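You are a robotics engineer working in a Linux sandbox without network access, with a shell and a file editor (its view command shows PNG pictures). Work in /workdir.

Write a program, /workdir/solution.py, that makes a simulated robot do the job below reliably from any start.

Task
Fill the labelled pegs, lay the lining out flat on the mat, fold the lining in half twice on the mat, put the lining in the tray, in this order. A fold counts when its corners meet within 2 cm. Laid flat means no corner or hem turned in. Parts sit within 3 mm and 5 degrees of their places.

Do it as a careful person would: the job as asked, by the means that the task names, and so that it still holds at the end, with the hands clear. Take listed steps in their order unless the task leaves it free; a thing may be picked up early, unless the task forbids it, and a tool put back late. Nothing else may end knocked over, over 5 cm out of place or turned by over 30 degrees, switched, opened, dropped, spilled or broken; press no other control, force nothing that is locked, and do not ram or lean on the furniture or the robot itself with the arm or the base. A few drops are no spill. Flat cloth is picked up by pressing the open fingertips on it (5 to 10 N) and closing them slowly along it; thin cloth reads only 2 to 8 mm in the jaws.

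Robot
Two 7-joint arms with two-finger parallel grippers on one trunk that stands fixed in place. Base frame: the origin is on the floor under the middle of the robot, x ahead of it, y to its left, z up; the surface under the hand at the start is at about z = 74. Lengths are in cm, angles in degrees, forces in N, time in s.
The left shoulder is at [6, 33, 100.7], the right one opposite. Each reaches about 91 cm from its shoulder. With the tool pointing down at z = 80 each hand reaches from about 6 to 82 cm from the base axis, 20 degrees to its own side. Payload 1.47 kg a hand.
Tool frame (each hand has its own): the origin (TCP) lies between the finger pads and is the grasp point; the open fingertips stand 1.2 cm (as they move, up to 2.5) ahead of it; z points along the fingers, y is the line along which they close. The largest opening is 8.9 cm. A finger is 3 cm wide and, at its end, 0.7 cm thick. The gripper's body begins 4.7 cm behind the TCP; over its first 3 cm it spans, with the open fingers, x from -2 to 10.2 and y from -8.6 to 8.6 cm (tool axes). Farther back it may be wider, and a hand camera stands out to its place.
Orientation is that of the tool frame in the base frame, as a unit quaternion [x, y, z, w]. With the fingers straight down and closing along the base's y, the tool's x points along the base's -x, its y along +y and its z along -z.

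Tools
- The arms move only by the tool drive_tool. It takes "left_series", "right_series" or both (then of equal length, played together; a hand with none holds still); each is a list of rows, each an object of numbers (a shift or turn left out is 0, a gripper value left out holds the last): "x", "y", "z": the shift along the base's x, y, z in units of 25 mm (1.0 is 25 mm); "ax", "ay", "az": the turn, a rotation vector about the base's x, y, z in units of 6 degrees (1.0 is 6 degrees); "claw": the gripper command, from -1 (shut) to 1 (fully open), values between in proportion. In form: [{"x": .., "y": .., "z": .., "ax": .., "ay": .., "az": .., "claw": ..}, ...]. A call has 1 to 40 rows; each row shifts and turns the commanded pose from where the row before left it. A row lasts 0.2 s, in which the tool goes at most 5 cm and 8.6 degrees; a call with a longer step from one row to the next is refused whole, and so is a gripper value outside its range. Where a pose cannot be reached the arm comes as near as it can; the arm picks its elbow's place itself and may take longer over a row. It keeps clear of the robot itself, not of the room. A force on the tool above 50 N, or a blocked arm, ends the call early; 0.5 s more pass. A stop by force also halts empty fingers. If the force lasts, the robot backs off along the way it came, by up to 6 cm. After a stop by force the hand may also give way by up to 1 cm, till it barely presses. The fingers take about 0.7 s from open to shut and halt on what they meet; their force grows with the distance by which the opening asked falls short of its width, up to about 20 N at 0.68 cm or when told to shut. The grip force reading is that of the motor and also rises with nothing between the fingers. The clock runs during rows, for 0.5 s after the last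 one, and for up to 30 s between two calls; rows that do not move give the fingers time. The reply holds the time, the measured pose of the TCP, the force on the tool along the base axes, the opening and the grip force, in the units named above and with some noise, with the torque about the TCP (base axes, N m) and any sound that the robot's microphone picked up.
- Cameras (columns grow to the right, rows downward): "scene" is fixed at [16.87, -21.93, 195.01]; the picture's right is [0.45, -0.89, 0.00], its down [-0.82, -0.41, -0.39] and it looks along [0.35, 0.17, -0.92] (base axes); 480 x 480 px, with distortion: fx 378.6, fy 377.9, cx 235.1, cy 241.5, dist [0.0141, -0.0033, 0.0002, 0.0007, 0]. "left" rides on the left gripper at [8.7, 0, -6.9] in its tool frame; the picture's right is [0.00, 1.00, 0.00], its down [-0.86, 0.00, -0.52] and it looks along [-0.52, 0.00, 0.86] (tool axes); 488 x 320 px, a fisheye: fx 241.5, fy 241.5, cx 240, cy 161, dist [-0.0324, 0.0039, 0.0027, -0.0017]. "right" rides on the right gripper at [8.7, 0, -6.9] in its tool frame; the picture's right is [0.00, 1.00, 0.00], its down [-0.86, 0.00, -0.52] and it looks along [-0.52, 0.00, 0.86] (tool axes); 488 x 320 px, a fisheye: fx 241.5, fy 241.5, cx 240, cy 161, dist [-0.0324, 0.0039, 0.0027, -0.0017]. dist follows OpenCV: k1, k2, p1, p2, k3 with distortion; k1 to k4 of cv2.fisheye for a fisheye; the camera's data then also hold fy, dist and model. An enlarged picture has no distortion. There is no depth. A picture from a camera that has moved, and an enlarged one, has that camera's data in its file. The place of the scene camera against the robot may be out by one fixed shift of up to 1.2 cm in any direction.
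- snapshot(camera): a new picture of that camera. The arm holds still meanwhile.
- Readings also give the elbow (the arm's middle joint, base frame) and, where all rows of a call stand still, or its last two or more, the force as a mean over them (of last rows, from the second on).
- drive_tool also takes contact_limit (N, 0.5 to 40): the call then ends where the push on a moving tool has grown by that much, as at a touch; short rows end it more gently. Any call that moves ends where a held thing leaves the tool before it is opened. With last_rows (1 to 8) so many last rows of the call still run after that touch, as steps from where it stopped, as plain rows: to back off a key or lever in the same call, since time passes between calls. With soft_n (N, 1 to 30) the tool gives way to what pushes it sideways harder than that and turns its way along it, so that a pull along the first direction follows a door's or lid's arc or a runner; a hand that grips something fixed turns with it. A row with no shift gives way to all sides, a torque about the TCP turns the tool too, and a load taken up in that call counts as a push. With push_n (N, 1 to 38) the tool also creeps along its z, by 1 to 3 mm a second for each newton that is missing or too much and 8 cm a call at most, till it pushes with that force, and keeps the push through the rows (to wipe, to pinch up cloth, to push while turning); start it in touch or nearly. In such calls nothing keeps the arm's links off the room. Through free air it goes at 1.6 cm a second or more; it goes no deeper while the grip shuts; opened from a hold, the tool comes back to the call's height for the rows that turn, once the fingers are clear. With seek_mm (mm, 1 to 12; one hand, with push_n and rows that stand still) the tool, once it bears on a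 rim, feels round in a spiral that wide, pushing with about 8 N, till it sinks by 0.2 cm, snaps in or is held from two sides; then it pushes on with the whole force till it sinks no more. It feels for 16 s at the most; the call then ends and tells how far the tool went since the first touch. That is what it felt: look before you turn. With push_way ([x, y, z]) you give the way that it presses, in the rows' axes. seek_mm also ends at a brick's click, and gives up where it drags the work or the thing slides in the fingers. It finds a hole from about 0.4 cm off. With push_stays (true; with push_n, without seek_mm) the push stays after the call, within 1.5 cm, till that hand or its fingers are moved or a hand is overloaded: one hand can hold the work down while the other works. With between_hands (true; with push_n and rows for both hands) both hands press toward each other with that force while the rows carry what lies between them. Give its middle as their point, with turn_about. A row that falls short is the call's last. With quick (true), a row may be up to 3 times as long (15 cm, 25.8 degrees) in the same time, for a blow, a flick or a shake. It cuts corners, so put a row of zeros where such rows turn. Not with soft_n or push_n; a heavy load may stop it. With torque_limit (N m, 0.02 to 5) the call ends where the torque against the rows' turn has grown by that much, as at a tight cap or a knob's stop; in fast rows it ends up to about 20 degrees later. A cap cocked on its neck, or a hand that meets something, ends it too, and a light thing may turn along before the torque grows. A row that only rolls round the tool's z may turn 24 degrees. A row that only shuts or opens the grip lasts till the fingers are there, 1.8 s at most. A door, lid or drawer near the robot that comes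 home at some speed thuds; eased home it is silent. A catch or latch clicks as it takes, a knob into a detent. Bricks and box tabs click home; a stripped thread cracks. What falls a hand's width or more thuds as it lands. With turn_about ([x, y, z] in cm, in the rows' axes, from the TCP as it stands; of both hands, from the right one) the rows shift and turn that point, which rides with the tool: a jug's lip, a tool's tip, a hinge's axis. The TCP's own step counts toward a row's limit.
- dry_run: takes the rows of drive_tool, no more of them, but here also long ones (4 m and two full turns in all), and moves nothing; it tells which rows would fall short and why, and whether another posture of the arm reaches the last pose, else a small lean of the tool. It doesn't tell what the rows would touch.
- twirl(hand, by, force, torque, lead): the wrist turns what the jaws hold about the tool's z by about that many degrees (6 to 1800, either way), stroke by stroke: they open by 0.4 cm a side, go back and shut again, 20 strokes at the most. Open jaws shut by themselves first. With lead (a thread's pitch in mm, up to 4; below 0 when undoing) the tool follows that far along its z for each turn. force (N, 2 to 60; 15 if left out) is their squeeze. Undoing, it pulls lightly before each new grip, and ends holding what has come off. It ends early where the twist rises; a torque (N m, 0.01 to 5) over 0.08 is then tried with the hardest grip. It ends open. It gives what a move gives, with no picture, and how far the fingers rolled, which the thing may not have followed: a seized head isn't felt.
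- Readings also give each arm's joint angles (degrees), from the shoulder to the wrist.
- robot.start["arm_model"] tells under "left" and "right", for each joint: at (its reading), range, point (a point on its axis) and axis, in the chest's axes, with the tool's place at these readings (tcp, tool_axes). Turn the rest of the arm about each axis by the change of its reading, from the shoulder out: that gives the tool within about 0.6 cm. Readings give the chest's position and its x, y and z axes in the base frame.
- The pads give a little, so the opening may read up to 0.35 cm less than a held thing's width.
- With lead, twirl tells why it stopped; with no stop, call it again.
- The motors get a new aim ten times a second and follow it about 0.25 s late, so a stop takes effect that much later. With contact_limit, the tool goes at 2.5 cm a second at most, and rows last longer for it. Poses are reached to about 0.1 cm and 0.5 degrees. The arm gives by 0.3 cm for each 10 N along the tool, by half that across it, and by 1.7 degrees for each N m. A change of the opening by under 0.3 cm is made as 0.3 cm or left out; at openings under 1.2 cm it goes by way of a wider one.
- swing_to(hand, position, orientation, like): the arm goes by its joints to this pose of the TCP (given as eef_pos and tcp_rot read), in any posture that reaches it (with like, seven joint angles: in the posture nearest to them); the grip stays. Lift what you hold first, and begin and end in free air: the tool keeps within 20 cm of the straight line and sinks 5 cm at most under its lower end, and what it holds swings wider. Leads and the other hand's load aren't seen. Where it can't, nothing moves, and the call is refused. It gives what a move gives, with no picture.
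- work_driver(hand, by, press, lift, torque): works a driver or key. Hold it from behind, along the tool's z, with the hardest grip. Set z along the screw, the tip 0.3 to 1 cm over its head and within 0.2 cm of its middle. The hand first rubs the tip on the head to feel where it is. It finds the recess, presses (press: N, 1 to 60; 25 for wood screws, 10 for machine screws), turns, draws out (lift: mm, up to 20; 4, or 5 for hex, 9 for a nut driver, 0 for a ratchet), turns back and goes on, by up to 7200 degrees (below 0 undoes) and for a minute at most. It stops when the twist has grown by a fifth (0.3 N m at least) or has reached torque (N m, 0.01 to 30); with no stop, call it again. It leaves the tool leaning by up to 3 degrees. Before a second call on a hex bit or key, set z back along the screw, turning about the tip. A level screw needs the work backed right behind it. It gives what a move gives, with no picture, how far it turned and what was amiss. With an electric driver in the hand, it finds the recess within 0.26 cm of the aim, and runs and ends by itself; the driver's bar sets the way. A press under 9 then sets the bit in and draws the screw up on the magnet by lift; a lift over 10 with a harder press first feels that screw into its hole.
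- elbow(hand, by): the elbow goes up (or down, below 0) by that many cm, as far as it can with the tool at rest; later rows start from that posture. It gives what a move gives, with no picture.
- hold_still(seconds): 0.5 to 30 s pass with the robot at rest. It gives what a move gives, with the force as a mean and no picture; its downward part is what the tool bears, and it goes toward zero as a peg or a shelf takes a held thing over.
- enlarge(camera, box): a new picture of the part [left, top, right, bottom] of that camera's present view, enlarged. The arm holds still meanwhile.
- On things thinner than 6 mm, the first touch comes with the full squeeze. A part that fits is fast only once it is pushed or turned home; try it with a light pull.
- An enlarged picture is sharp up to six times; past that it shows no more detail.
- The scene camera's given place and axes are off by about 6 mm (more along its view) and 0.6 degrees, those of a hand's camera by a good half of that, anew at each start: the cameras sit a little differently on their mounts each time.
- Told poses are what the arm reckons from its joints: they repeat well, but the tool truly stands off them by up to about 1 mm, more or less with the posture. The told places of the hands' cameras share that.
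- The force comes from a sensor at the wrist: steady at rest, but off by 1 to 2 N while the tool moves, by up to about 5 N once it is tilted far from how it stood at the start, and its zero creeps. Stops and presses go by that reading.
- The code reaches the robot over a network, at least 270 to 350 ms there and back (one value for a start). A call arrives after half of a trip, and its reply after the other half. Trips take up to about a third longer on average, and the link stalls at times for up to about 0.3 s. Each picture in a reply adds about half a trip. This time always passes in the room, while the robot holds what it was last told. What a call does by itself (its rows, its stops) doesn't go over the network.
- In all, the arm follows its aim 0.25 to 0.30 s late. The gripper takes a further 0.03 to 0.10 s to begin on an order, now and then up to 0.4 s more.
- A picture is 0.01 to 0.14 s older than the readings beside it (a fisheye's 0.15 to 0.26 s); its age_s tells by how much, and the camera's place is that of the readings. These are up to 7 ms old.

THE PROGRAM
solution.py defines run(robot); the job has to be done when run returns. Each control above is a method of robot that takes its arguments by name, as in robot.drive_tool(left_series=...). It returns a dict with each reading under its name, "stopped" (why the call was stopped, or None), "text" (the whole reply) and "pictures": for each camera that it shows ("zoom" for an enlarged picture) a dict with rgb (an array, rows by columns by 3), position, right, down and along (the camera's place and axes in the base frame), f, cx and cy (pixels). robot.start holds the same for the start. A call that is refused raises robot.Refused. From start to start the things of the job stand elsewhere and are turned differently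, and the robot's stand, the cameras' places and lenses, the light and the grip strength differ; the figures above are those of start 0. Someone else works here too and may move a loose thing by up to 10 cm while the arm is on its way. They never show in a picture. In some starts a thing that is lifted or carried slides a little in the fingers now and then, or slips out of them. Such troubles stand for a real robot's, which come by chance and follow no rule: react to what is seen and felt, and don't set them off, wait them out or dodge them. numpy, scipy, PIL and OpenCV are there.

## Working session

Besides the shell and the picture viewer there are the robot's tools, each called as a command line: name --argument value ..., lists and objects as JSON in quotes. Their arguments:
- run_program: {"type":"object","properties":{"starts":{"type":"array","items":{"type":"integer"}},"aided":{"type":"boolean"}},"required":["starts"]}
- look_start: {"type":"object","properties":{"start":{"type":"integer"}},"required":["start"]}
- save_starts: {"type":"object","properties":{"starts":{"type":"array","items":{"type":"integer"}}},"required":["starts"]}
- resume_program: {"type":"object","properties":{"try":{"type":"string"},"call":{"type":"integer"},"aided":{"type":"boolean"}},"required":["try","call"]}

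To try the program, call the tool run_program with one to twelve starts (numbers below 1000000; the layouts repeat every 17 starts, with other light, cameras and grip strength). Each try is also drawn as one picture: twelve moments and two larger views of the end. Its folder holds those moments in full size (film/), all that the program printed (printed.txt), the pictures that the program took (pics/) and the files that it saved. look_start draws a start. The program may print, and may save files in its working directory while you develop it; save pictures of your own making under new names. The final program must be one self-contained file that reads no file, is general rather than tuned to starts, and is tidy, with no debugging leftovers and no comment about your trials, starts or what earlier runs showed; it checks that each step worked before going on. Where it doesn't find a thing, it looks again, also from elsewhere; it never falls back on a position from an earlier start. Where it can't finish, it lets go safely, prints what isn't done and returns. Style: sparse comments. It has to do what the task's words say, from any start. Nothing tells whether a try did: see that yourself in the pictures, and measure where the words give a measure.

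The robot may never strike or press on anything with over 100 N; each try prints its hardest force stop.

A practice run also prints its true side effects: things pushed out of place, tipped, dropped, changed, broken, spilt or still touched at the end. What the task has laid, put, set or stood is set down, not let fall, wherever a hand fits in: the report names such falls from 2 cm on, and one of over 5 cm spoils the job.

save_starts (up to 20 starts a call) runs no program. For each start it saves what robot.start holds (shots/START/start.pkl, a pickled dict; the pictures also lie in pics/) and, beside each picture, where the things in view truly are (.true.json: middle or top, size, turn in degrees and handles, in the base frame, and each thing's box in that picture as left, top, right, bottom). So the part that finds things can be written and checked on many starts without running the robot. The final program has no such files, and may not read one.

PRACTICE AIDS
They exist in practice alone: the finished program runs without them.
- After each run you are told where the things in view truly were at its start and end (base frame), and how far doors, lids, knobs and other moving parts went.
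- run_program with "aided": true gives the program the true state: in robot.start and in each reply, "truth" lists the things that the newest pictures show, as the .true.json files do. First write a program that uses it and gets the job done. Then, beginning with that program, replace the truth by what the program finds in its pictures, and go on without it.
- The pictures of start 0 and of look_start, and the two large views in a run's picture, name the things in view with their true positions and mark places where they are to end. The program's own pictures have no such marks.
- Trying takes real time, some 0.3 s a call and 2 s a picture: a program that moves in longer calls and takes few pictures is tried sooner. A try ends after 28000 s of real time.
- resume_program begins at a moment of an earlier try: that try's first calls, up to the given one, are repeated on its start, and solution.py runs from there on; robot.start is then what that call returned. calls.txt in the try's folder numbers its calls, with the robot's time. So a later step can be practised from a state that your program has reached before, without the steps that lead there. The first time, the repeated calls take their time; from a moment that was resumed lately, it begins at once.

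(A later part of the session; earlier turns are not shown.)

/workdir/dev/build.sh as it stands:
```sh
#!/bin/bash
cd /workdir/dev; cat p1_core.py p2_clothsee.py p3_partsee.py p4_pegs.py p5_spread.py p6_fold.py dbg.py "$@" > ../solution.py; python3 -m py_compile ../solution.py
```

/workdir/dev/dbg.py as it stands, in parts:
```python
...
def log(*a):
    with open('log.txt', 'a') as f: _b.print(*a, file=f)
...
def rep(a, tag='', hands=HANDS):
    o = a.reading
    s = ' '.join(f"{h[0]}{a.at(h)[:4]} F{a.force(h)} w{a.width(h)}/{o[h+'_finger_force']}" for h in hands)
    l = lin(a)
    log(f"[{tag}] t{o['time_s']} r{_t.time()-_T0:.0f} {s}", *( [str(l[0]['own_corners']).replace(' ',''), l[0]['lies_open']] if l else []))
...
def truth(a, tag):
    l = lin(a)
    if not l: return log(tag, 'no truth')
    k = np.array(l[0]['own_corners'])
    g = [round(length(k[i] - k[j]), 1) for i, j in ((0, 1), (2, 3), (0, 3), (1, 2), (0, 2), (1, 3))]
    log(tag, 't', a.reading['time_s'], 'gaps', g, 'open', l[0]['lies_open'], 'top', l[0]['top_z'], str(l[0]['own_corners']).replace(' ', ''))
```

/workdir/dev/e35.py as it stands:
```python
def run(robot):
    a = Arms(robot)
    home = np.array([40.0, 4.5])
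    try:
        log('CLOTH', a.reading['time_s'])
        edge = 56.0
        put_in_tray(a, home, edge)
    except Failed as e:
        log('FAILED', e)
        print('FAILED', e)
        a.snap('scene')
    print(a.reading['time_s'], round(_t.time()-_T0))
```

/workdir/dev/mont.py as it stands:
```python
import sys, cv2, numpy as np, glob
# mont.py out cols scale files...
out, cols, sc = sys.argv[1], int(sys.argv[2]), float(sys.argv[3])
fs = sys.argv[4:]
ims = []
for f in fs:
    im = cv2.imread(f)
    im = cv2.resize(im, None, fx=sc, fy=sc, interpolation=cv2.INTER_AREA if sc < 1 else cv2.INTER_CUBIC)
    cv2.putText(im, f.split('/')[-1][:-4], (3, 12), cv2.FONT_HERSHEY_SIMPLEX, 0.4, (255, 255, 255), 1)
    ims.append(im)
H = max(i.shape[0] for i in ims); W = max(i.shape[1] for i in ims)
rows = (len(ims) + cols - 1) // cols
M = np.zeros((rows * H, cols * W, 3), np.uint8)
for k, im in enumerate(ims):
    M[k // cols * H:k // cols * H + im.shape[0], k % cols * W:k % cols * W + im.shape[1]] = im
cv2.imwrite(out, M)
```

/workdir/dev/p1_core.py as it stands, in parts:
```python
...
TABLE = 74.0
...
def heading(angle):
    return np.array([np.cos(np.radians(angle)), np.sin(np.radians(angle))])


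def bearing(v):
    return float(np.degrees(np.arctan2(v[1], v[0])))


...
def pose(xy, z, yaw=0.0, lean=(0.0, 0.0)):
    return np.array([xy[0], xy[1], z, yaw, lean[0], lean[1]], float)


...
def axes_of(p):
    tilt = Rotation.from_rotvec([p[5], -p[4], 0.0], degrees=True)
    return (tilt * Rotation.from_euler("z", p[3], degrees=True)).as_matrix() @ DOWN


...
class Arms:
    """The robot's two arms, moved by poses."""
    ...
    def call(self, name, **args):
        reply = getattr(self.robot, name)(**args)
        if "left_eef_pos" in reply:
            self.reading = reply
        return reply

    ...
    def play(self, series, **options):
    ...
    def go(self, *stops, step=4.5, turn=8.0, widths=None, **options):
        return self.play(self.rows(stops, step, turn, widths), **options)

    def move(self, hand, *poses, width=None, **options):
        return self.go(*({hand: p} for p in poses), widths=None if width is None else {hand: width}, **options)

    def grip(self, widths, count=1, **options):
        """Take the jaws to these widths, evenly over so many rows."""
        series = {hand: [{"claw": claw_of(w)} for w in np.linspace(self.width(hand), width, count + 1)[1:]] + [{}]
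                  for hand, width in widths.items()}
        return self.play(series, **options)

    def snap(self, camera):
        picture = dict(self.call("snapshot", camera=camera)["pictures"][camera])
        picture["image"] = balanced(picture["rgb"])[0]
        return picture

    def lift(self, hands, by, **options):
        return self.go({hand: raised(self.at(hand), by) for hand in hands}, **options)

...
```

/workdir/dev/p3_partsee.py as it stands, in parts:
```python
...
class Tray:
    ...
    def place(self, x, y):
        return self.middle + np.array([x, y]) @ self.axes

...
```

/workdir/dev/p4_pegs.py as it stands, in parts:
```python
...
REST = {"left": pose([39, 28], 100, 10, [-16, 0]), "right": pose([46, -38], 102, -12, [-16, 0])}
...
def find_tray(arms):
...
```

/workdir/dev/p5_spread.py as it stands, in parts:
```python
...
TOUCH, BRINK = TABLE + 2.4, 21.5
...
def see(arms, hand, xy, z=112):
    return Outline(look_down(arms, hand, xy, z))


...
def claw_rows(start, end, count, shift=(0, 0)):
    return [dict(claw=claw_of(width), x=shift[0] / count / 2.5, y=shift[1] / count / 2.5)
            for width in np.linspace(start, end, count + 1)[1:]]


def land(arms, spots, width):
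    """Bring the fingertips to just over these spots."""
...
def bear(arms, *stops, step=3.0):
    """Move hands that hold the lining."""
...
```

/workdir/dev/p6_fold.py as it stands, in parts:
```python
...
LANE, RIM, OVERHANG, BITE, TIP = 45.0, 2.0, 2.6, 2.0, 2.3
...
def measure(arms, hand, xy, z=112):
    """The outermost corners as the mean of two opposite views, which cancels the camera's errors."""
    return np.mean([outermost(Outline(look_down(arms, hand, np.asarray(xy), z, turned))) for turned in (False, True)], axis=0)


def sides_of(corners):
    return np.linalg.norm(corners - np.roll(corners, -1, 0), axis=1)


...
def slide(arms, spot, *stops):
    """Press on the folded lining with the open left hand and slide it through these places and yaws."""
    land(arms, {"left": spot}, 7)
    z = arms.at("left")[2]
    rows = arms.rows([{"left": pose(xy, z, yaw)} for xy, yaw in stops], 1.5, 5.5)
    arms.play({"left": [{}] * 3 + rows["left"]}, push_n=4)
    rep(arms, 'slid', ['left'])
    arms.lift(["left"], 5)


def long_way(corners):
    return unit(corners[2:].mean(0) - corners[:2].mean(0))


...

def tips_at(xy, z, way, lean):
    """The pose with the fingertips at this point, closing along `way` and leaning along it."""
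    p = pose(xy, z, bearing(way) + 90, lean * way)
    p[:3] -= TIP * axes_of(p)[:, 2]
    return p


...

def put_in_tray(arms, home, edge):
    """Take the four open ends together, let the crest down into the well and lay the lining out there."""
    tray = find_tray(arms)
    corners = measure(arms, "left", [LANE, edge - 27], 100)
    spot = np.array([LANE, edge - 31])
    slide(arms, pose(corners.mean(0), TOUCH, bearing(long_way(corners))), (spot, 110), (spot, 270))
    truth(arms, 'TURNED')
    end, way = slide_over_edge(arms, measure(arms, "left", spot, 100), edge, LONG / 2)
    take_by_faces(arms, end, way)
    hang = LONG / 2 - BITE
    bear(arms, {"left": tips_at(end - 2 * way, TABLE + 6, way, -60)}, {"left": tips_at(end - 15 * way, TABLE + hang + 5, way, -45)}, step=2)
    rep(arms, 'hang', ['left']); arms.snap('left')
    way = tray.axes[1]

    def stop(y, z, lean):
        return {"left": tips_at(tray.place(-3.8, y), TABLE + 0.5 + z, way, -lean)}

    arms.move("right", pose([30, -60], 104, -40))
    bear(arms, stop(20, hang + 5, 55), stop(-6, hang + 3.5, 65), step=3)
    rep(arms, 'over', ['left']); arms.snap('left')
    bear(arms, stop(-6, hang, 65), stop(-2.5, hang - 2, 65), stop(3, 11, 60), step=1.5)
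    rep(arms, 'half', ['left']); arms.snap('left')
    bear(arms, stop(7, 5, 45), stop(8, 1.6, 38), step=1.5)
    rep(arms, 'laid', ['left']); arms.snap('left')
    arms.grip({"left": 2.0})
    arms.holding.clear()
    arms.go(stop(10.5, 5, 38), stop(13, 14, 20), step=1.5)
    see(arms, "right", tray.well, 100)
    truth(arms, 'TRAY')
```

```bash
cd /workdir; cat runs/055_start4/log.txt | cut -c1-260; python3 dev/mont.py tmp/m.png 3 0.9 $(ls runs/055_start4/pics/*_left.png | head -6)
```

```text
CLOTH 517.2
[slid] t547.0 r256 l[ 45.   25.   76.2 270.1] F[0.9 1.2 3.3] w7.01/0.8 [[54.5,32.1,74.3],[55.0,31.7,74.3],[54.6,31.7,74.1],[54.4,32.3,74.6]] 0.26
TURNED t 548.3 gaps [0.6, 0.7, 0.3, 0.4, 0.5, 0.8] open 0.26 top 75.8 [[54.5,32.1,74.3],[55.0,31.7,74.3],[54.6,31.7,74.1],[54.4,32.2,74.6]]
[slid] t571.8 r300 l[ 45.   49.5  76.2 179.8] F[ 0.3 -0.9  4.4] w7.04/1.7 [[53.8,55.8,74.3],[54.3,55.4,74.3],[53.9,55.4,74.1],[53.7,55.9,74.5]] 0.26
piece [[36.  37.4] [52.8 36.1] [53.7 56.7] [37.5 57.3]] [16.8 20.5 16.2 20. ] end [45.6 56.5]
SLIDE t 584.7 gaps [0.6, 0.7, 0.3, 0.5, 0.5, 0.8] open 0.26 top 75.9 [[53.8,55.8,74.3],[54.3,55.5,74.3],[53.9,55.4,74.1],[53.7,55.9,74.6]]
[slid] t591.6 r327 l[ 45.   49.5  76.2 180. ] F[-1.2 -0.1  3.9] w7.04/0.5 [[53.6,56.6,74.3],[54.2,56.2,74.3],[53.7,56.2,74.1],[53.6,56.7,74.5]] 0.26
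piece [[36.1 37.9] [52.9 36.9] [53.6 57.3] [37.5 58. ]] [16.8 20.4 16.1 20.2] end [45.5 57.1]
SLIDE t 604.5 gaps [0.6, 0.7, 0.3, 0.4, 0.5, 0.8] open 0.26 top 75.9 [[53.6,56.6,74.3],[54.1,56.2,74.3],[53.7,56.2,74.1],[53.6,56.7,74.6]]
[slid] t611.4 r351 l[ 45.1  49.4  76.2 179.8] F[ 0.7 -0.3  2.1] w7.01/0.6 [[53.6,56.6,74.3],[54.1,56.2,74.3],[53.7,56.2,74.1],[53.5,56.7,74.6]] 0.26
piece [[36.1 38. ] [53.  37.1] [53.8 57.2] [37.4 58. ]] [16.9 20.1 16.5 20.1] end [45.6 57.3]
SLIDE t 624.3 gaps [0.6, 0.7, 0.3, 0.5, 0.5, 0.8] open 0.26 top 75.9 [[53.6,56.6,74.3],[54.1,56.3,74.3],[53.7,56.2,74.1],[53.5,56.7,74.6]]
FAILED the lining does not slide to the table's edge
```

View /workdir/tmp/m.png

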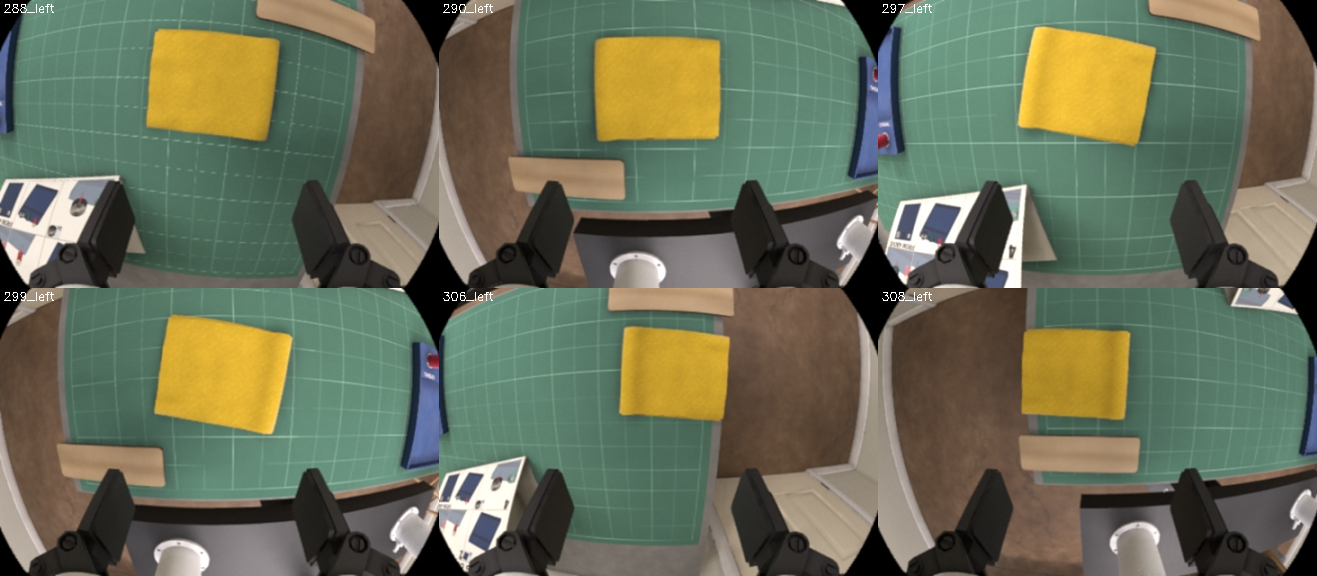

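```bash
cd /workdir; sed -i 's/arms.play({"left": \[{}\] \* 3 + rows\["left"\]}, push_n=4)/arms.play({"left": [{}] * 9 + rows["left"] + [{}]}, push_n=5)/' dev/p6_fold.py; dev/build.sh e35.py; grep -n "\[{}\] \* 9" solution.py
```

```text
1059:    arms.play({"left": [{}] * 9 + rows["left"] + [{}]}, push_n=5)
```

resume_program --try "054_start4" --call 236 --aided true

```text
start 4: the program ran to its end; ended at 634 s after 42 calls; force stops 0; side effects: none; picture: runs/056_start4/film.png
truly, at the start (base frame, cm): spool of red thread middle [26.7, 31.0, 77.3], turned 154.0 degrees; roll of teal binding middle [32.2, 24.8, 75.8], turned 177.0 degrees; roll of black webbing middle [35.0, 35.3, 75.8], turned -101.0 degrees; lining middle [48.8, 28.2, 76.0], its own corners [[46.3, 34.2, 74.1], [39.2, 22.3, 75.5], [59.5, 27.4, 74.1], [50.2, 40.6, 74.1]], 27% lying open; mat top [54.5, 2.0, 74.0], turned -90.0 degrees; tray top [37.7, -32.0, 74.5], turned -90.0 degrees; trimmings board middle [30.0, 35.5, 74.4], turned -90.0 degrees; tray middle [41.5, -32.0, 76.5], turned -90.0 degrees; leaflet middle [75.9, -5.5, 87.3], turned -78.0 degrees
truly, at the end (base frame, cm): spool of red thread middle [52.8, -23.9, 79.3], turned 155.0 degrees; roll of teal binding middle [52.9, -32.1, 77.8], turned -176.0 degrees; roll of black webbing middle [52.8, -40.3, 78.0], turned -99.0 degrees; lining middle [37.0, -30.8, 75.3], its own corners [[42.0, -22.2, 74.9], [41.7, -22.1, 75.0], [37.4, -22.4, 75.8], [44.2, -22.3, 75.5]], 24% lying open; mat top [54.5, 2.0, 74.0], turned -90.0 degrees; tray top [37.7, -32.0, 74.5], turned -90.0 degrees; tray middle [41.5, -32.0, 76.5], turned -90.0 degrees; trimmings board middle [29.4, 46.1, 74.4], turned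 -91.0 degrees; teal cord lock barrel middle [56.0, -64.5, 76.4], turned -90.0 degrees; red cord lock barrel middle [62.0, -64.5, 76.4], turned -90.0 degrees; barrel block middle [62.0, -64.5, 74.6], turned -90.0 degrees
633.4 292
```

```bash
cd /workdir; cat runs/056_start4/log.txt | cut -c1-260; python3 dev/mont.py tmp/m.png 4 0.8 $(ls runs/056_start4/pics/*.png | tail -n 8)
```

```text
CLOTH 517.2
[slid] t548.4 r73 l[ 45.2  25.   76.1 269.8] F[-0.3  1.   6.2] w7.04/0.9 [[53.3,34.6,74.3],[53.8,34.3,74.3],[53.4,34.2,74.1],[53.2,34.7,74.6]] 0.26
TURNED t 549.7 gaps [0.6, 0.7, 0.3, 0.5, 0.5, 0.8] open 0.26 top 75.8 [[53.3,34.6,74.3],[53.8,34.3,74.3],[53.4,34.2,74.1],[53.2,34.7,74.6]]
[slid] t574.4 r115 l[ 45.1  49.5  76.1 179.7] F[ 0.4 -1.2  4.7] w7.04/1.2 [[53.2,57.9,73.9],[53.8,57.6,73.9],[53.4,57.4,73.4],[53.2,58.0,74.3]] 0.26
piece [[36.6 38.7] [53.5 38.5] [53.2 58.6] [37.4 58.6]] [16.9 20.  15.8 19.9] end [45.3 58.4]
SLIDE t 587.3 gaps [0.5, 1.2, 0.5, 0.8, 0.7, 0.8] open 0.26 top 75.8 [[53.2,57.9,73.7],[53.7,57.7,73.8],[53.3,57.4,73.2],[53.2,58.1,74.2]]
[before] t592.2 r140 l[ 45.4  63.7  74.7 179.6] F[ 0.5  0.3 -0.8] w4.42/0.1 [[53.2,57.9,73.7],[53.7,57.7,73.8],[53.3,57.4,73.2],[53.2,58.1,74.2]] 0.26
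[ 45.4  63.7  74.7 179.6  -0.4 -74.8] [-55.3, 94.0, -9.6, 19.6, 51.5, 131.1, -51.4]
[faces] t600.4 r159 l[ 45.2  58.7  74.7 178.8] F[-0.   0.3  2.5] w0.45/28.3 [[53.2,58.4,73.9],[53.7,58.1,73.9],[53.3,57.7,73.2],[53.1,58.5,74.2]] 0.26
[hang] t604.9 r183 l[ 45.1  45.   98.1 179.6] F[-0.1  0.2 -1.4] w0.45/28.1 [[47.8,47.4,94.3],[48.1,48.8,93.0],[45.7,46.7,91.7],[52.7,45.8,96.9]] 0.09
[over] t615.3 r229 l[ 36.9 -36.6  96.8 180.1] F[-0.1  0.  -1.6] w0.45/27.4 [[40.7,-35.4,93.0],[41.0,-34.5,91.3],[38.4,-36.4,90.2],[43.9,-36.2,94.3]] 0.08
[half] t619.1 r245 l[ 37.  -27.6  86.6 179.7] F[ 0.1  0.2 -1.4] w0.45/27.8 [[40.1,-25.7,82.9],[40.9,-25.1,81.1],[38.3,-26.8,80.1],[44.1,-26.8,84.4]] 0.18
[laid] t622.2 r262 l[ 37.1 -23.2  78.  180.2] F[0.2 0.9 0.5] w0.45/27.5 [[41.9,-22.5,75.4],[41.7,-22.2,75.0],[37.3,-22.8,76.0],[44.1,-22.5,75.6]] 0.23
TRAY t 633.4 gaps [0.3, 6.8, 2.3, 4.4, 4.7, 2.6] open 0.24 top 77.9 [[42.0,-22.2,74.9],[41.7,-22.1,75.0],[37.4,-22.4,75.8],[44.2,-22.3,75.5]]
```

View /workdir/tmp/m.png

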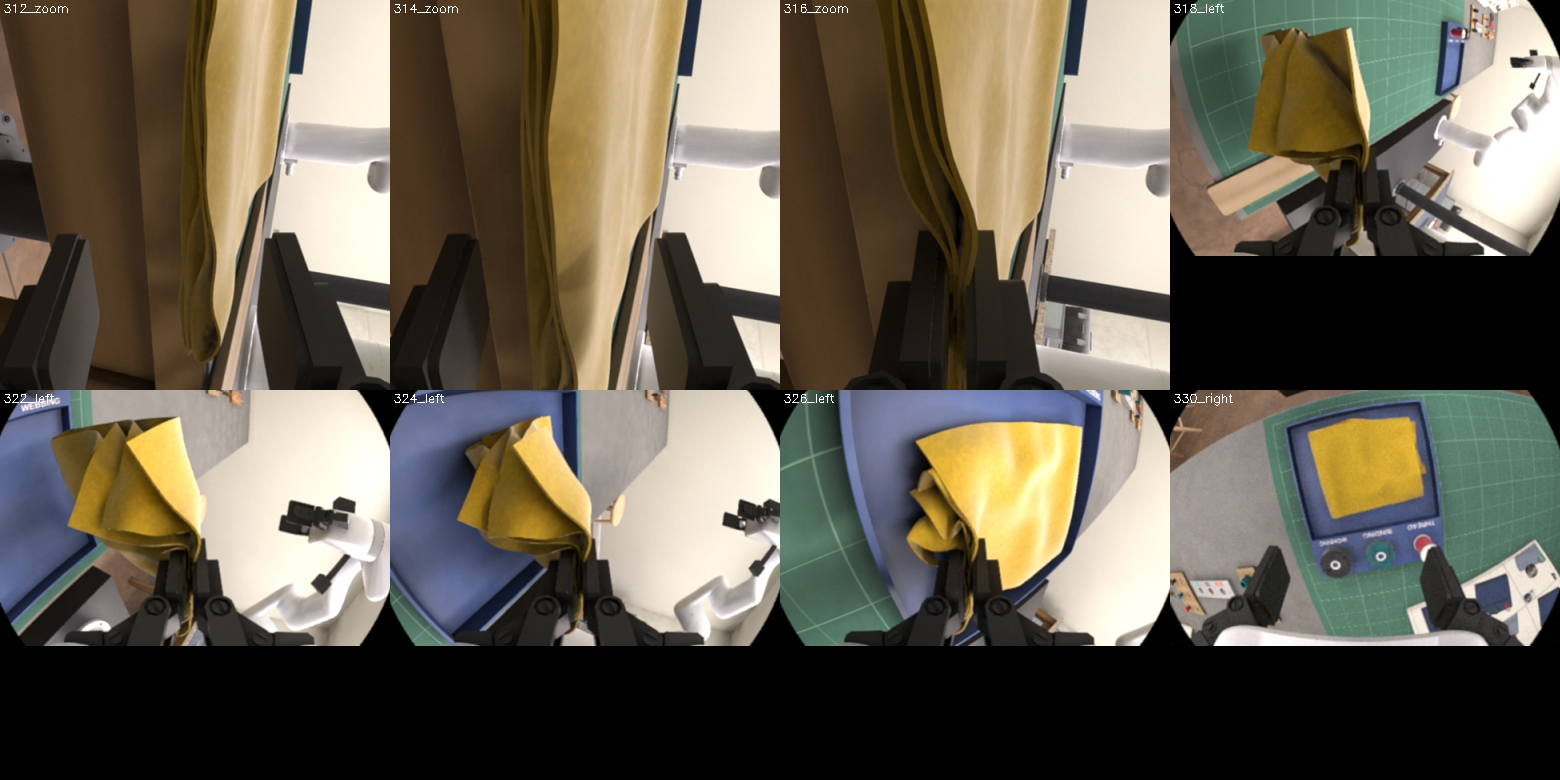

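```bash
cd /workdir; python3 - <<'E'
s=open('dev/p6_fold.py').read()
a=s.index('def put_in_tray(')
s=s[:a]+'''def put_in_tray(arms, home, edge):
    """Turn the crest towards the tray, take it and draw the lining low over the tray's wall."""
    tray = find_tray(arms)
    corners = measure(arms, "left", [LANE, edge - 27], 100)
    spot, ready = [LANE, edge - 31], tray.place(-3.8, 32)
    slide(arms, pose(corners.mean(0), TOUCH, bearing(long_way(corners))), (spot, 110), (spot, 270), (ready, 270 + tray.yaw))
    truth(arms, 'TURNED')
    corners = measure(arms, "right", ready - [0, 6], 100)
    crest, way = corners[:2].mean(0), long_way(corners)
    log('ready', str(corners).replace('\\n', ''), sides_of(corners))
    arms.holding = {"right": 0}
    land(arms, {"right": pose(crest + 0.6 * way, TOUCH + 0.3, bearing(way) - 90)}, 4)
    arms.call('enlarge', camera='right', box=[150, 70, 340, 260])
    arms.play({"right": [{}] * 7 + claw_rows(4, 0, 6, 1.7 * way) + [{}]}, push_n=6)
    rep(arms, 'crest', ['right'])
    arms.call('enlarge', camera='right', box=[150, 70, 340, 260])

    def stop(y, z, lean):
        return {"right": tips_at(tray.place(-3.8, y), TABLE + z, tray.axes[1], lean, -1)}

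    bear(arms, stop(21, 4, 20), stop(15, 6.5, 40), step=1.5)
    rep(arms, 'up', ['right']); arms.snap('right')
    bear(arms, stop(0, 6, 40), step=1.5)
    rep(arms, 'over', ['right']); arms.snap('right')
    bear(arms, stop(-6, 4.5, 35), stop(-8.5, 2.1, 30), step=1.5)
    rep(arms, 'laid', ['right']); arms.snap('right')
    arms.grip({"right": 2.4})
    arms.holding.clear()
    arms.go(stop(-10.5, 5.5, 30), stop(-11, 14, 10), step=1.5)
    see(arms, "right", tray.well, 100)
    truth(arms, 'TRAY')
'''
s=s.replace('''def tips_at(xy, z, way, lean):''','''def tips_at(xy, z, way, lean, side=1):''').replace("bearing(way) + 90, lean * way)","bearing(way) + 90 * side, lean * way)")
open('dev/p6_fold.py','w').write(s)
E
dev/build.sh e35.py
```

```text
(no output)
```

resume_program --try "054_start4" --call 236 --aided true

```text
start 4: the program ran to its end; ended at 597 s after 30 calls; force stops 0; side effects: none; picture: runs/057_start4/film.png
truly, at the start (base frame, cm): spool of red thread middle [26.7, 31.0, 77.3], turned 154.0 degrees; roll of teal binding middle [32.2, 24.8, 75.8], turned 177.0 degrees; roll of black webbing middle [35.0, 35.3, 75.8], turned -101.0 degrees; lining middle [48.8, 28.2, 76.0], its own corners [[46.3, 34.2, 74.1], [39.2, 22.3, 75.5], [59.5, 27.4, 74.1], [50.2, 40.6, 74.1]], 27% lying open; mat top [54.5, 2.0, 74.0], turned -90.0 degrees; tray top [37.7, -32.0, 74.5], turned -90.0 degrees; trimmings board middle [30.0, 35.5, 74.4], turned -90.0 degrees; tray middle [41.5, -32.0, 76.5], turned -90.0 degrees; leaflet middle [75.9, -5.5, 87.3], turned -78.0 degrees
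truly, at the end (base frame, cm): spool of red thread middle [52.7, -24.0, 79.3], turned 156.0 degrees; roll of teal binding middle [52.8, -32.2, 77.8], turned -175.0 degrees; roll of black webbing middle [52.8, -40.4, 78.0], turned -99.0 degrees; lining middle [37.4, -33.0, 74.8], its own corners [[44.8, -23.0, 74.8], [45.5, -23.3, 74.8], [45.1, -23.4, 74.6], [45.3, -24.8, 75.1]], 27% lying open; mat top [54.5, 2.0, 74.0], turned -90.0 degrees; tray top [37.6, -32.3, 74.5], turned -90.0 degrees; tray middle [41.5, -32.2, 76.5], turned -90.0 degrees; trimmings board middle [29.4, 46.1, 74.4], turned -91.0 degrees; teal cord lock barrel middle [56.0, -64.5, 76.4], turned -90.0 degrees; red cord lock barrel middle [62.0, -64.5, 76.4], turned -90.0 degrees; barrel block middle [62.0, -64.5, 74.6], turned -90.0 degrees
596.0 247
```

```bash
cd /workdir; cat runs/057_start4/log.txt | cut -c1-260; python3 dev/mont.py tmp/m.png 4 0.8 $(ls runs/057_start4/pics/*.png | tail -n 8); sed -n '236,$p' runs/057_start4/calls.txt | tr '\n' ';'
```

```text
CLOTH 517.2
[slid] t552.0 r109 l[ 37.2  -0.5  76.2 270.2] F[0.5 2.3 4.9] w7.04/0.3 [[45.2,9.2,74.3],[45.8,8.9,74.3],[45.3,8.8,74.1],[45.2,9.2,74.6]] 0.26
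TURNED t 553.3 gaps [0.7, 0.6, 0.3, 0.5, 0.5, 0.7] open 0.27 top 75.8 [[45.2,9.2,74.3],[45.8,8.9,74.3],[45.3,8.8,74.1],[45.2,9.2,74.6]]
ready [[ 28.6  -9.8] [ 45.3 -10.3] [ 45.4   9.1] [ 29.4   9.7]] [16.7 19.5 15.9 19.6]
[crest] t579.7 r170 r[37.1 -7.8 76.8 -1.3] F[-0.7 -2.   5.7] w0.61/7.1 [[45.2,9.3,74.3],[45.7,9.0,74.3],[45.3,8.9,74.1],[45.2,8.7,74.6]] 0.23
[up] t582.9 r189 r[ 37.  -19.   82.1   0.1] F[-0.3 -0.2 -0.1] w0.38/28.2 [[45.0,-1.7,74.3],[45.5,-2.0,74.3],[45.1,-2.0,74.1],[45.0,-2.9,74.6]] 0.22
[over] t586.6 r206 r[ 37.  -34.2  81.8  -0.1] F[-0.2 -0.3  0.1] w0.38/27.8 [[45.0,-16.6,76.1],[45.6,-16.8,76.2],[45.3,-17.1,75.5],[45.4,-18.1,77.9]] 0.22
[laid] t589.5 r221 r[ 37.  -42.3  78.    0. ] F[-0.1  0.   0.2] w0.38/28.1 [[44.9,-22.8,74.8],[45.5,-23.2,74.8],[45.2,-23.2,74.6],[45.4,-24.7,75.1]] 0.25
TRAY t 596.0 gaps [0.8, 1.5, 1.9, 0.5, 0.5, 1.5] open 0.27 top 76.5 [[44.8,-23.0,74.8],[45.5,-23.3,74.8],[45.1,-23.4,74.6],[45.3,-24.8,75.1]]
236 517.2 s drive_tool;237 522.5 s drive_tool;238 522.9 s snapshot;239 525.0 s drive_tool;240 525.4 s snapshot;241 531.1 s drive_tool;242 531.5 s snapshot;243 535.6 s drive_tool;244 537.7 s drive_tool;245 546.7 s drive_tool;246 552.0 s drive_tool;247 553.3 s drive_tool;248 560.8 s drive_tool;249 561.2 s snapshot;250 566.9 s drive_tool;251 567.3 s snapshot;252 573.7 s drive_tool;253 575.4 s drive_tool;254 575.8 s enlarge;255 579.7 s drive_tool;256 580.0 s enlarge;257 582.9 s drive_tool;258 583.3 s snapshot;259 586.6 s drive_tool;260 587.0 s snapshot;261 589.5 s drive_tool;262 589.8 s snapshot;263 591.5 s drive_tool;264 594.3 s drive_tool;265 596.0 s drive_tool;266 596.4 s snapshot;
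```

View /workdir/tmp/m.png

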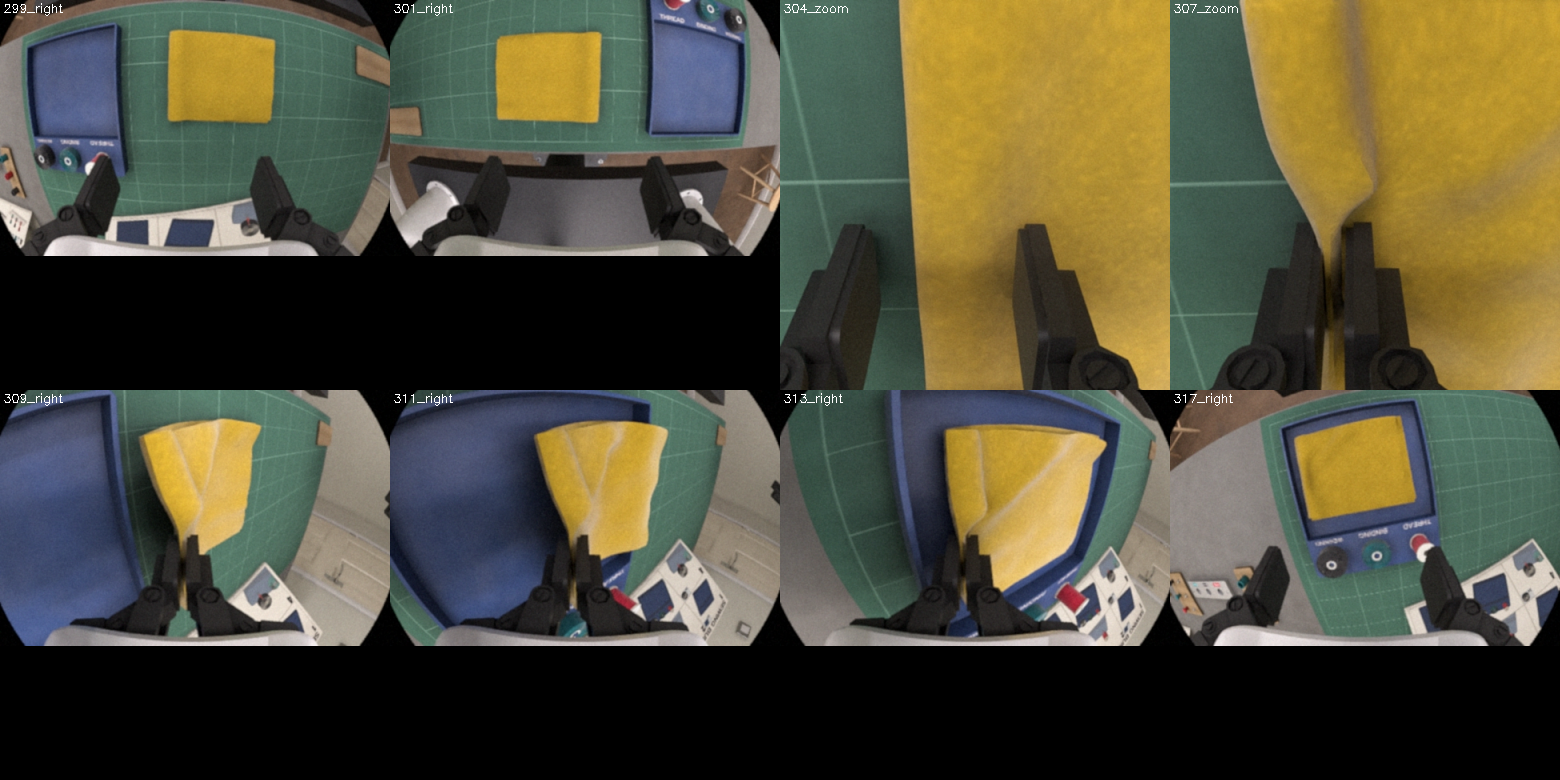

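```bash
cd /workdir
cat > dev/e36.py <<'E'
def run(robot):
    a = arms = Arms(robot)
    t = a.reading['time_s']
    v = int(np.argmin([abs(t - x) for x in (553.3, 560.8, 561.2, 566.9, 567.3)]))
    class tray:
        axes = np.eye(2)
        well = np.array([37.6, -32.2])
        place = staticmethod(lambda x, y: np.array([41.0 + x, -32.2 + y]))
    crest, way = np.array([37.0, -10.05]), heading(89)
    arms.move('right', pose([40, -12], 95, 0), width=5)
    arms.holding = {"right": 0}
    def at(out, z, lean): return tips_at(crest + out * way, TABLE + z, way, lean, -1)
    if v in (0, 3):
        if v == 0:
            arms.go({'left': pose([41, 6], 86, 180, [0, -15]), 'right': at(-4, 6, 50)}, widths={'left': 3, 'right': 3.2})
            arms.move('left', pose([41, 6], TOUCH + 0.7, 180, [0, -15]))
            arms.play({'left': [{}] * 7}, push_n=4, push_stays=True)
        arms.move('right', at(-3, 6, 50), at(-1.5, 2.6, 50), width=3.2)
        arms.move('right', at(-1.5, 1.2, 50), step=0.3, contact_limit=2)
        z = arms.at('right')[2] + TIP * axes_of(arms.at('right'))[2, 2] - TABLE + 0.1
        log('z', z)
        arms.call('enlarge', camera='right', box=[150, 70, 340, 260])
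        arms.move('right', at(1.6, z, 50), at(2.8, z + 0.4, 50), step=0.4)
        arms.call('enlarge', camera='right', box=[150, 70, 340, 260])
        arms.grip({'right': 0}, 4)
        rep(arms, 'crest')
        arms.call('enlarge', camera='right', box=[150, 70, 340, 260])
        if v == 0:
            arms.lift(['left'], 6); arms.move('left', REST['left'])
        lean = 45
    else:
        bite = {1: 4.0, 2: 1.7, 4: 3.3}[v]
        w = bite + 1.4
        land(arms, {"right": pose(crest + (bite - w / 2) * way, TOUCH + 0.3, bearing(way) - 90)}, w)
        arms.play({"right": [{}] * 7 + claw_rows(w, 0, 6, (w / 2 - 0.3) * way) + [{}]}, push_n=6)
        rep(arms, 'crest', ['right'])
        arms.call('enlarge', camera='right', box=[150, 70, 340, 260])
        lean = 40 if v != 4 else 5
    def stop(y, z, lean):
        return {"right": tips_at(tray.place(-3.8, y), TABLE + z, tray.axes[1], lean, -1)}
    bear(arms, stop(21, 4, lean if v in (0, 3) else lean / 2), stop(15, 6, lean), step=1.5)
    rep(arms, 'up', ['right']); arms.snap('right')
    bear(arms, stop(0, 5.5, lean), step=1.5)
    rep(arms, 'over', ['right'])
    lean = min(lean, 35)
    y = -7 if v in (1, 4) else -8.3
    bear(arms, stop(y + 2.5, 4, lean), stop(y, 2.0, lean), step=1.5)
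    rep(arms, 'laid', ['right']); arms.snap('right')
    arms.grip({"right": 2.0})
    arms.holding.clear()
    arms.go(stop(y - 1.7, 5.5, lean), stop(-11, 14, 10), step=1.5)
    see(arms, "right", tray.well, 100)
    truth(arms, f'TRAY v{v}')
    print(open('log.txt').read()[-260:])
E
dev/build.sh e36.py
```

```text
(no output)
```

resume_program --try "057_start4" --call 247 --aided true

```text
start 4: the program crashed; ended at 582 s after 14 calls; force stops 0; side effects: none; picture: runs/058_start4/film.png
truly, at the start (base frame, cm): spool of red thread middle [26.7, 31.0, 77.3], turned 154.0 degrees; roll of teal binding middle [32.2, 24.8, 75.8], turned 177.0 degrees; roll of black webbing middle [35.0, 35.3, 75.8], turned -101.0 degrees; lining middle [48.8, 28.2, 76.0], its own corners [[46.3, 34.2, 74.1], [39.2, 22.3, 75.5], [59.5, 27.4, 74.1], [50.2, 40.6, 74.1]], 27% lying open; mat top [54.5, 2.0, 74.0], turned -90.0 degrees; tray top [37.7, -32.0, 74.5], turned -90.0 degrees; trimmings board middle [30.0, 35.5, 74.4], turned -90.0 degrees; tray middle [41.5, -32.0, 76.5], turned -90.0 degrees; leaflet middle [75.9, -5.5, 87.3], turned -78.0 degrees
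truly, at the end (base frame, cm): spool of red thread middle [52.8, -23.7, 79.3], turned 153.0 degrees; roll of teal binding middle [52.6, -31.8, 77.8], turned -178.0 degrees; roll of black webbing middle [52.3, -40.0, 78.0], turned -101.0 degrees; lining middle [37.5, -0.2, 74.4], its own corners [[45.4, 9.1, 74.3], [45.9, 8.8, 74.3], [45.5, 8.7, 74.1], [45.3, 9.2, 74.6]], 26% lying open; mat top [54.5, 2.0, 74.0], turned -90.0 degrees; tray top [37.4, -31.3, 74.5], turned -92.0 degrees; tray middle [41.3, -31.4, 76.5], turned -92.0 degrees; trimmings board middle [29.4, 46.1, 74.4], turned -91.0 degrees; leaflet middle [75.9, -5.5, 87.3], turned -78.0 degrees
Traceback (most recent call last):
  File "solution.py", line 1228, in run
    bear(arms, stop(21, 4, lean if v in (0, 3) else lean / 2), stop(15, 6, lean), step=1.5)
    ~~~~^^^^^^^^^^^^^^^^^^^^^^^^^^^^^^^^^^^^^^^^^^^^^^^^^^^^^^^^^^^^^^^^^^^^^^^^^^^^^^^^^^^
  File "solution.py", line 791, in bear
    check_hold(arms)
    ~~~~~~~~~~^^^^^^
  File "solution.py", line 749, in check_hold
    raise Failed("the lining is not in the fingers")
<run_path>.Failed: the lining is not in the fingers
```

resume_program --try "057_start4" --call 248 --aided true

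```text
start 4: the program ran to its end; ended at 591 s after 14 calls; force stops 0; side effects: none; picture: runs/059_start4/film.png
truly, at the start (base frame, cm): spool of red thread middle [26.7, 31.0, 77.3], turned 154.0 degrees; roll of teal binding middle [32.2, 24.8, 75.8], turned 177.0 degrees; roll of black webbing middle [35.0, 35.3, 75.8], turned -101.0 degrees; lining middle [48.8, 28.2, 76.0], its own corners [[46.3, 34.2, 74.1], [39.2, 22.3, 75.5], [59.5, 27.4, 74.1], [50.2, 40.6, 74.1]], 27% lying open; mat top [54.5, 2.0, 74.0], turned -90.0 degrees; tray top [37.7, -32.0, 74.5], turned -90.0 degrees; trimmings board middle [30.0, 35.5, 74.4], turned -90.0 degrees; tray middle [41.5, -32.0, 76.5], turned -90.0 degrees; leaflet middle [75.9, -5.5, 87.3], turned -78.0 degrees
truly, at the end (base frame, cm): spool of red thread middle [52.8, -23.9, 79.3], turned 155.0 degrees; roll of teal binding middle [52.9, -32.1, 77.8], turned -176.0 degrees; roll of black webbing middle [52.8, -40.3, 78.0], turned -99.0 degrees; lining middle [37.6, -31.2, 74.9], its own corners [[45.1, -22.6, 74.9], [45.8, -21.1, 74.8], [45.5, -21.1, 74.6], [45.0, -22.6, 75.1]], 26% lying open; mat top [54.5, 2.0, 74.0], turned -90.0 degrees; tray top [37.7, -32.0, 74.5], turned -90.0 degrees; tray middle [41.5, -32.0, 76.5], turned -90.0 degrees; trimmings board middle [29.4, 46.1, 74.4], turned -91.0 degrees; teal cord lock barrel middle [56.0, -64.5, 76.4], turned -90.0 degrees; red cord lock barrel middle [62.0, -64.5, 76.4], turned -90.0 degrees; barrel block middle [62.0, -64.5, 74.6], turned -90.0 degrees
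  0.1] F[-0.3 -0.1  0.2] w1.15/25.2 [[45.1,-22.6,74.9],[45.8,-21.1,74.8],[45.5,-21.1,74.6],[45.0,-22.7,75.1]] 0.25
TRAY v1 t 590.1 gaps [1.7, 1.7, 0.2, 0.4, 1.6, 1.7] open 0.26 top 76.7 [[45.1,-22.6,74.9],[45.8,-21.1,74.8],[45.5,-21.1,74.6],[45.0,-22.6,75.1]]
```

resume_program --try "057_start4" --call 249 --aided true

```text
start 4: the program ran to its end; ended at 587 s after 14 calls; force stops 0; side effects: none; picture: runs/060_start4/film.png
truly, at the start (base frame, cm): spool of red thread middle [26.7, 31.0, 77.3], turned 154.0 degrees; roll of teal binding middle [32.2, 24.8, 75.8], turned 177.0 degrees; roll of black webbing middle [35.0, 35.3, 75.8], turned -101.0 degrees; lining middle [48.8, 28.2, 76.0], its own corners [[46.3, 34.2, 74.1], [39.2, 22.3, 75.5], [59.5, 27.4, 74.1], [50.2, 40.6, 74.1]], 27% lying open; mat top [54.5, 2.0, 74.0], turned -90.0 degrees; tray top [37.7, -32.0, 74.5], turned -90.0 degrees; trimmings board middle [30.0, 35.5, 74.4], turned -90.0 degrees; tray middle [41.5, -32.0, 76.5], turned -90.0 degrees; leaflet middle [75.9, -5.5, 87.3], turned -78.0 degrees
truly, at the end (base frame, cm): spool of red thread middle [52.8, -23.9, 79.3], turned 155.0 degrees; roll of teal binding middle [52.9, -32.1, 77.8], turned -176.0 degrees; roll of black webbing middle [52.8, -40.3, 78.0], turned -99.0 degrees; lining middle [37.3, -31.7, 74.8], its own corners [[44.7, -21.9, 74.8], [45.2, -22.1, 74.7], [44.8, -22.0, 74.6], [44.8, -22.1, 75.1]], 26% lying open; mat top [54.5, 2.0, 74.0], turned -90.0 degrees; tray top [37.7, -32.0, 74.5], turned -90.0 degrees; tray middle [41.5, -32.0, 76.5], turned -90.0 degrees; trimmings board middle [29.4, 46.1, 74.4], turned -91.0 degrees; teal cord lock barrel middle [56.0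, -64.5, 76.4], turned -90.0 degrees; red cord lock barrel middle [62.0, -64.5, 76.4], turned -90.0 degrees; barrel block middle [62.0, -64.5, 74.6], turned -90.0 degrees
  0.5] F[-0.5  0.3  0.2] w0.45/28.1 [[44.7,-21.9,74.8],[45.2,-22.1,74.7],[44.8,-22.0,74.6],[44.8,-22.2,75.1]] 0.25
TRAY v2 t 586.6 gaps [0.5, 0.5, 0.4, 0.4, 0.2, 0.6] open 0.26 top 76.7 [[44.7,-21.9,74.8],[45.2,-22.1,74.7],[44.8,-22.0,74.6],[44.8,-22.1,75.1]]
```

resume_program --try "057_start4" --call 250 --aided true

```text
start 4: the program crashed; ended at 587 s after 9 calls; force stops 1, the hardest at 50 N; side effects: none; picture: runs/061_start4/film.png
truly, at the start (base frame, cm): spool of red thread middle [26.7, 31.0, 77.3], turned 154.0 degrees; roll of teal binding middle [32.2, 24.8, 75.8], turned 177.0 degrees; roll of black webbing middle [35.0, 35.3, 75.8], turned -101.0 degrees; lining middle [48.8, 28.2, 76.0], its own corners [[46.3, 34.2, 74.1], [39.2, 22.3, 75.5], [59.5, 27.4, 74.1], [50.2, 40.6, 74.1]], 27% lying open; mat top [54.5, 2.0, 74.0], turned -90.0 degrees; tray top [37.7, -32.0, 74.5], turned -90.0 degrees; trimmings board middle [30.0, 35.5, 74.4], turned -90.0 degrees; tray middle [41.5, -32.0, 76.5], turned -90.0 degrees; leaflet middle [75.9, -5.5, 87.3], turned -78.0 degrees
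truly, at the end (base frame, cm): spool of red thread middle [52.8, -23.8, 79.3], turned 155.0 degrees; roll of teal binding middle [52.8, -32.0, 77.8], turned -176.0 degrees; roll of black webbing middle [52.7, -40.2, 78.0], turned -100.0 degrees; lining middle [37.5, -0.2, 74.4], its own corners [[45.2, 9.2, 74.3], [45.8, 8.9, 74.3], [45.3, 8.8, 74.1], [45.2, 9.2, 74.6]], 27% lying open; mat top [54.5, 2.0, 74.0], turned -90.0 degrees; tray top [37.6, -31.8, 74.5], turned -90.0 degrees; tray middle [41.5, -31.8, 76.5], turned -90.0 degrees; trimmings board middle [29.4, 46.1, 74.4], turned -91.0 degrees; leaflet middle [75.9, -5.5, 87.3], turned -78.0 degrees
Traceback (most recent call last):
  File "solution.py", line 1228, in run
    bear(arms, stop(21, 4, lean if v in (0, 3) else lean / 2), stop(15, 6, lean), step=1.5)
    ~~~~^^^^^^^^^^^^^^^^^^^^^^^^^^^^^^^^^^^^^^^^^^^^^^^^^^^^^^^^^^^^^^^^^^^^^^^^^^^^^^^^^^^
  File "solution.py", line 791, in bear
    check_hold(arms)
    ~~~~~~~~~~^^^^^^
  File "solution.py", line 749, in check_hold
    raise Failed("the lining is not in the fingers")
<run_path>.Failed: the lining is not in the fingers
```

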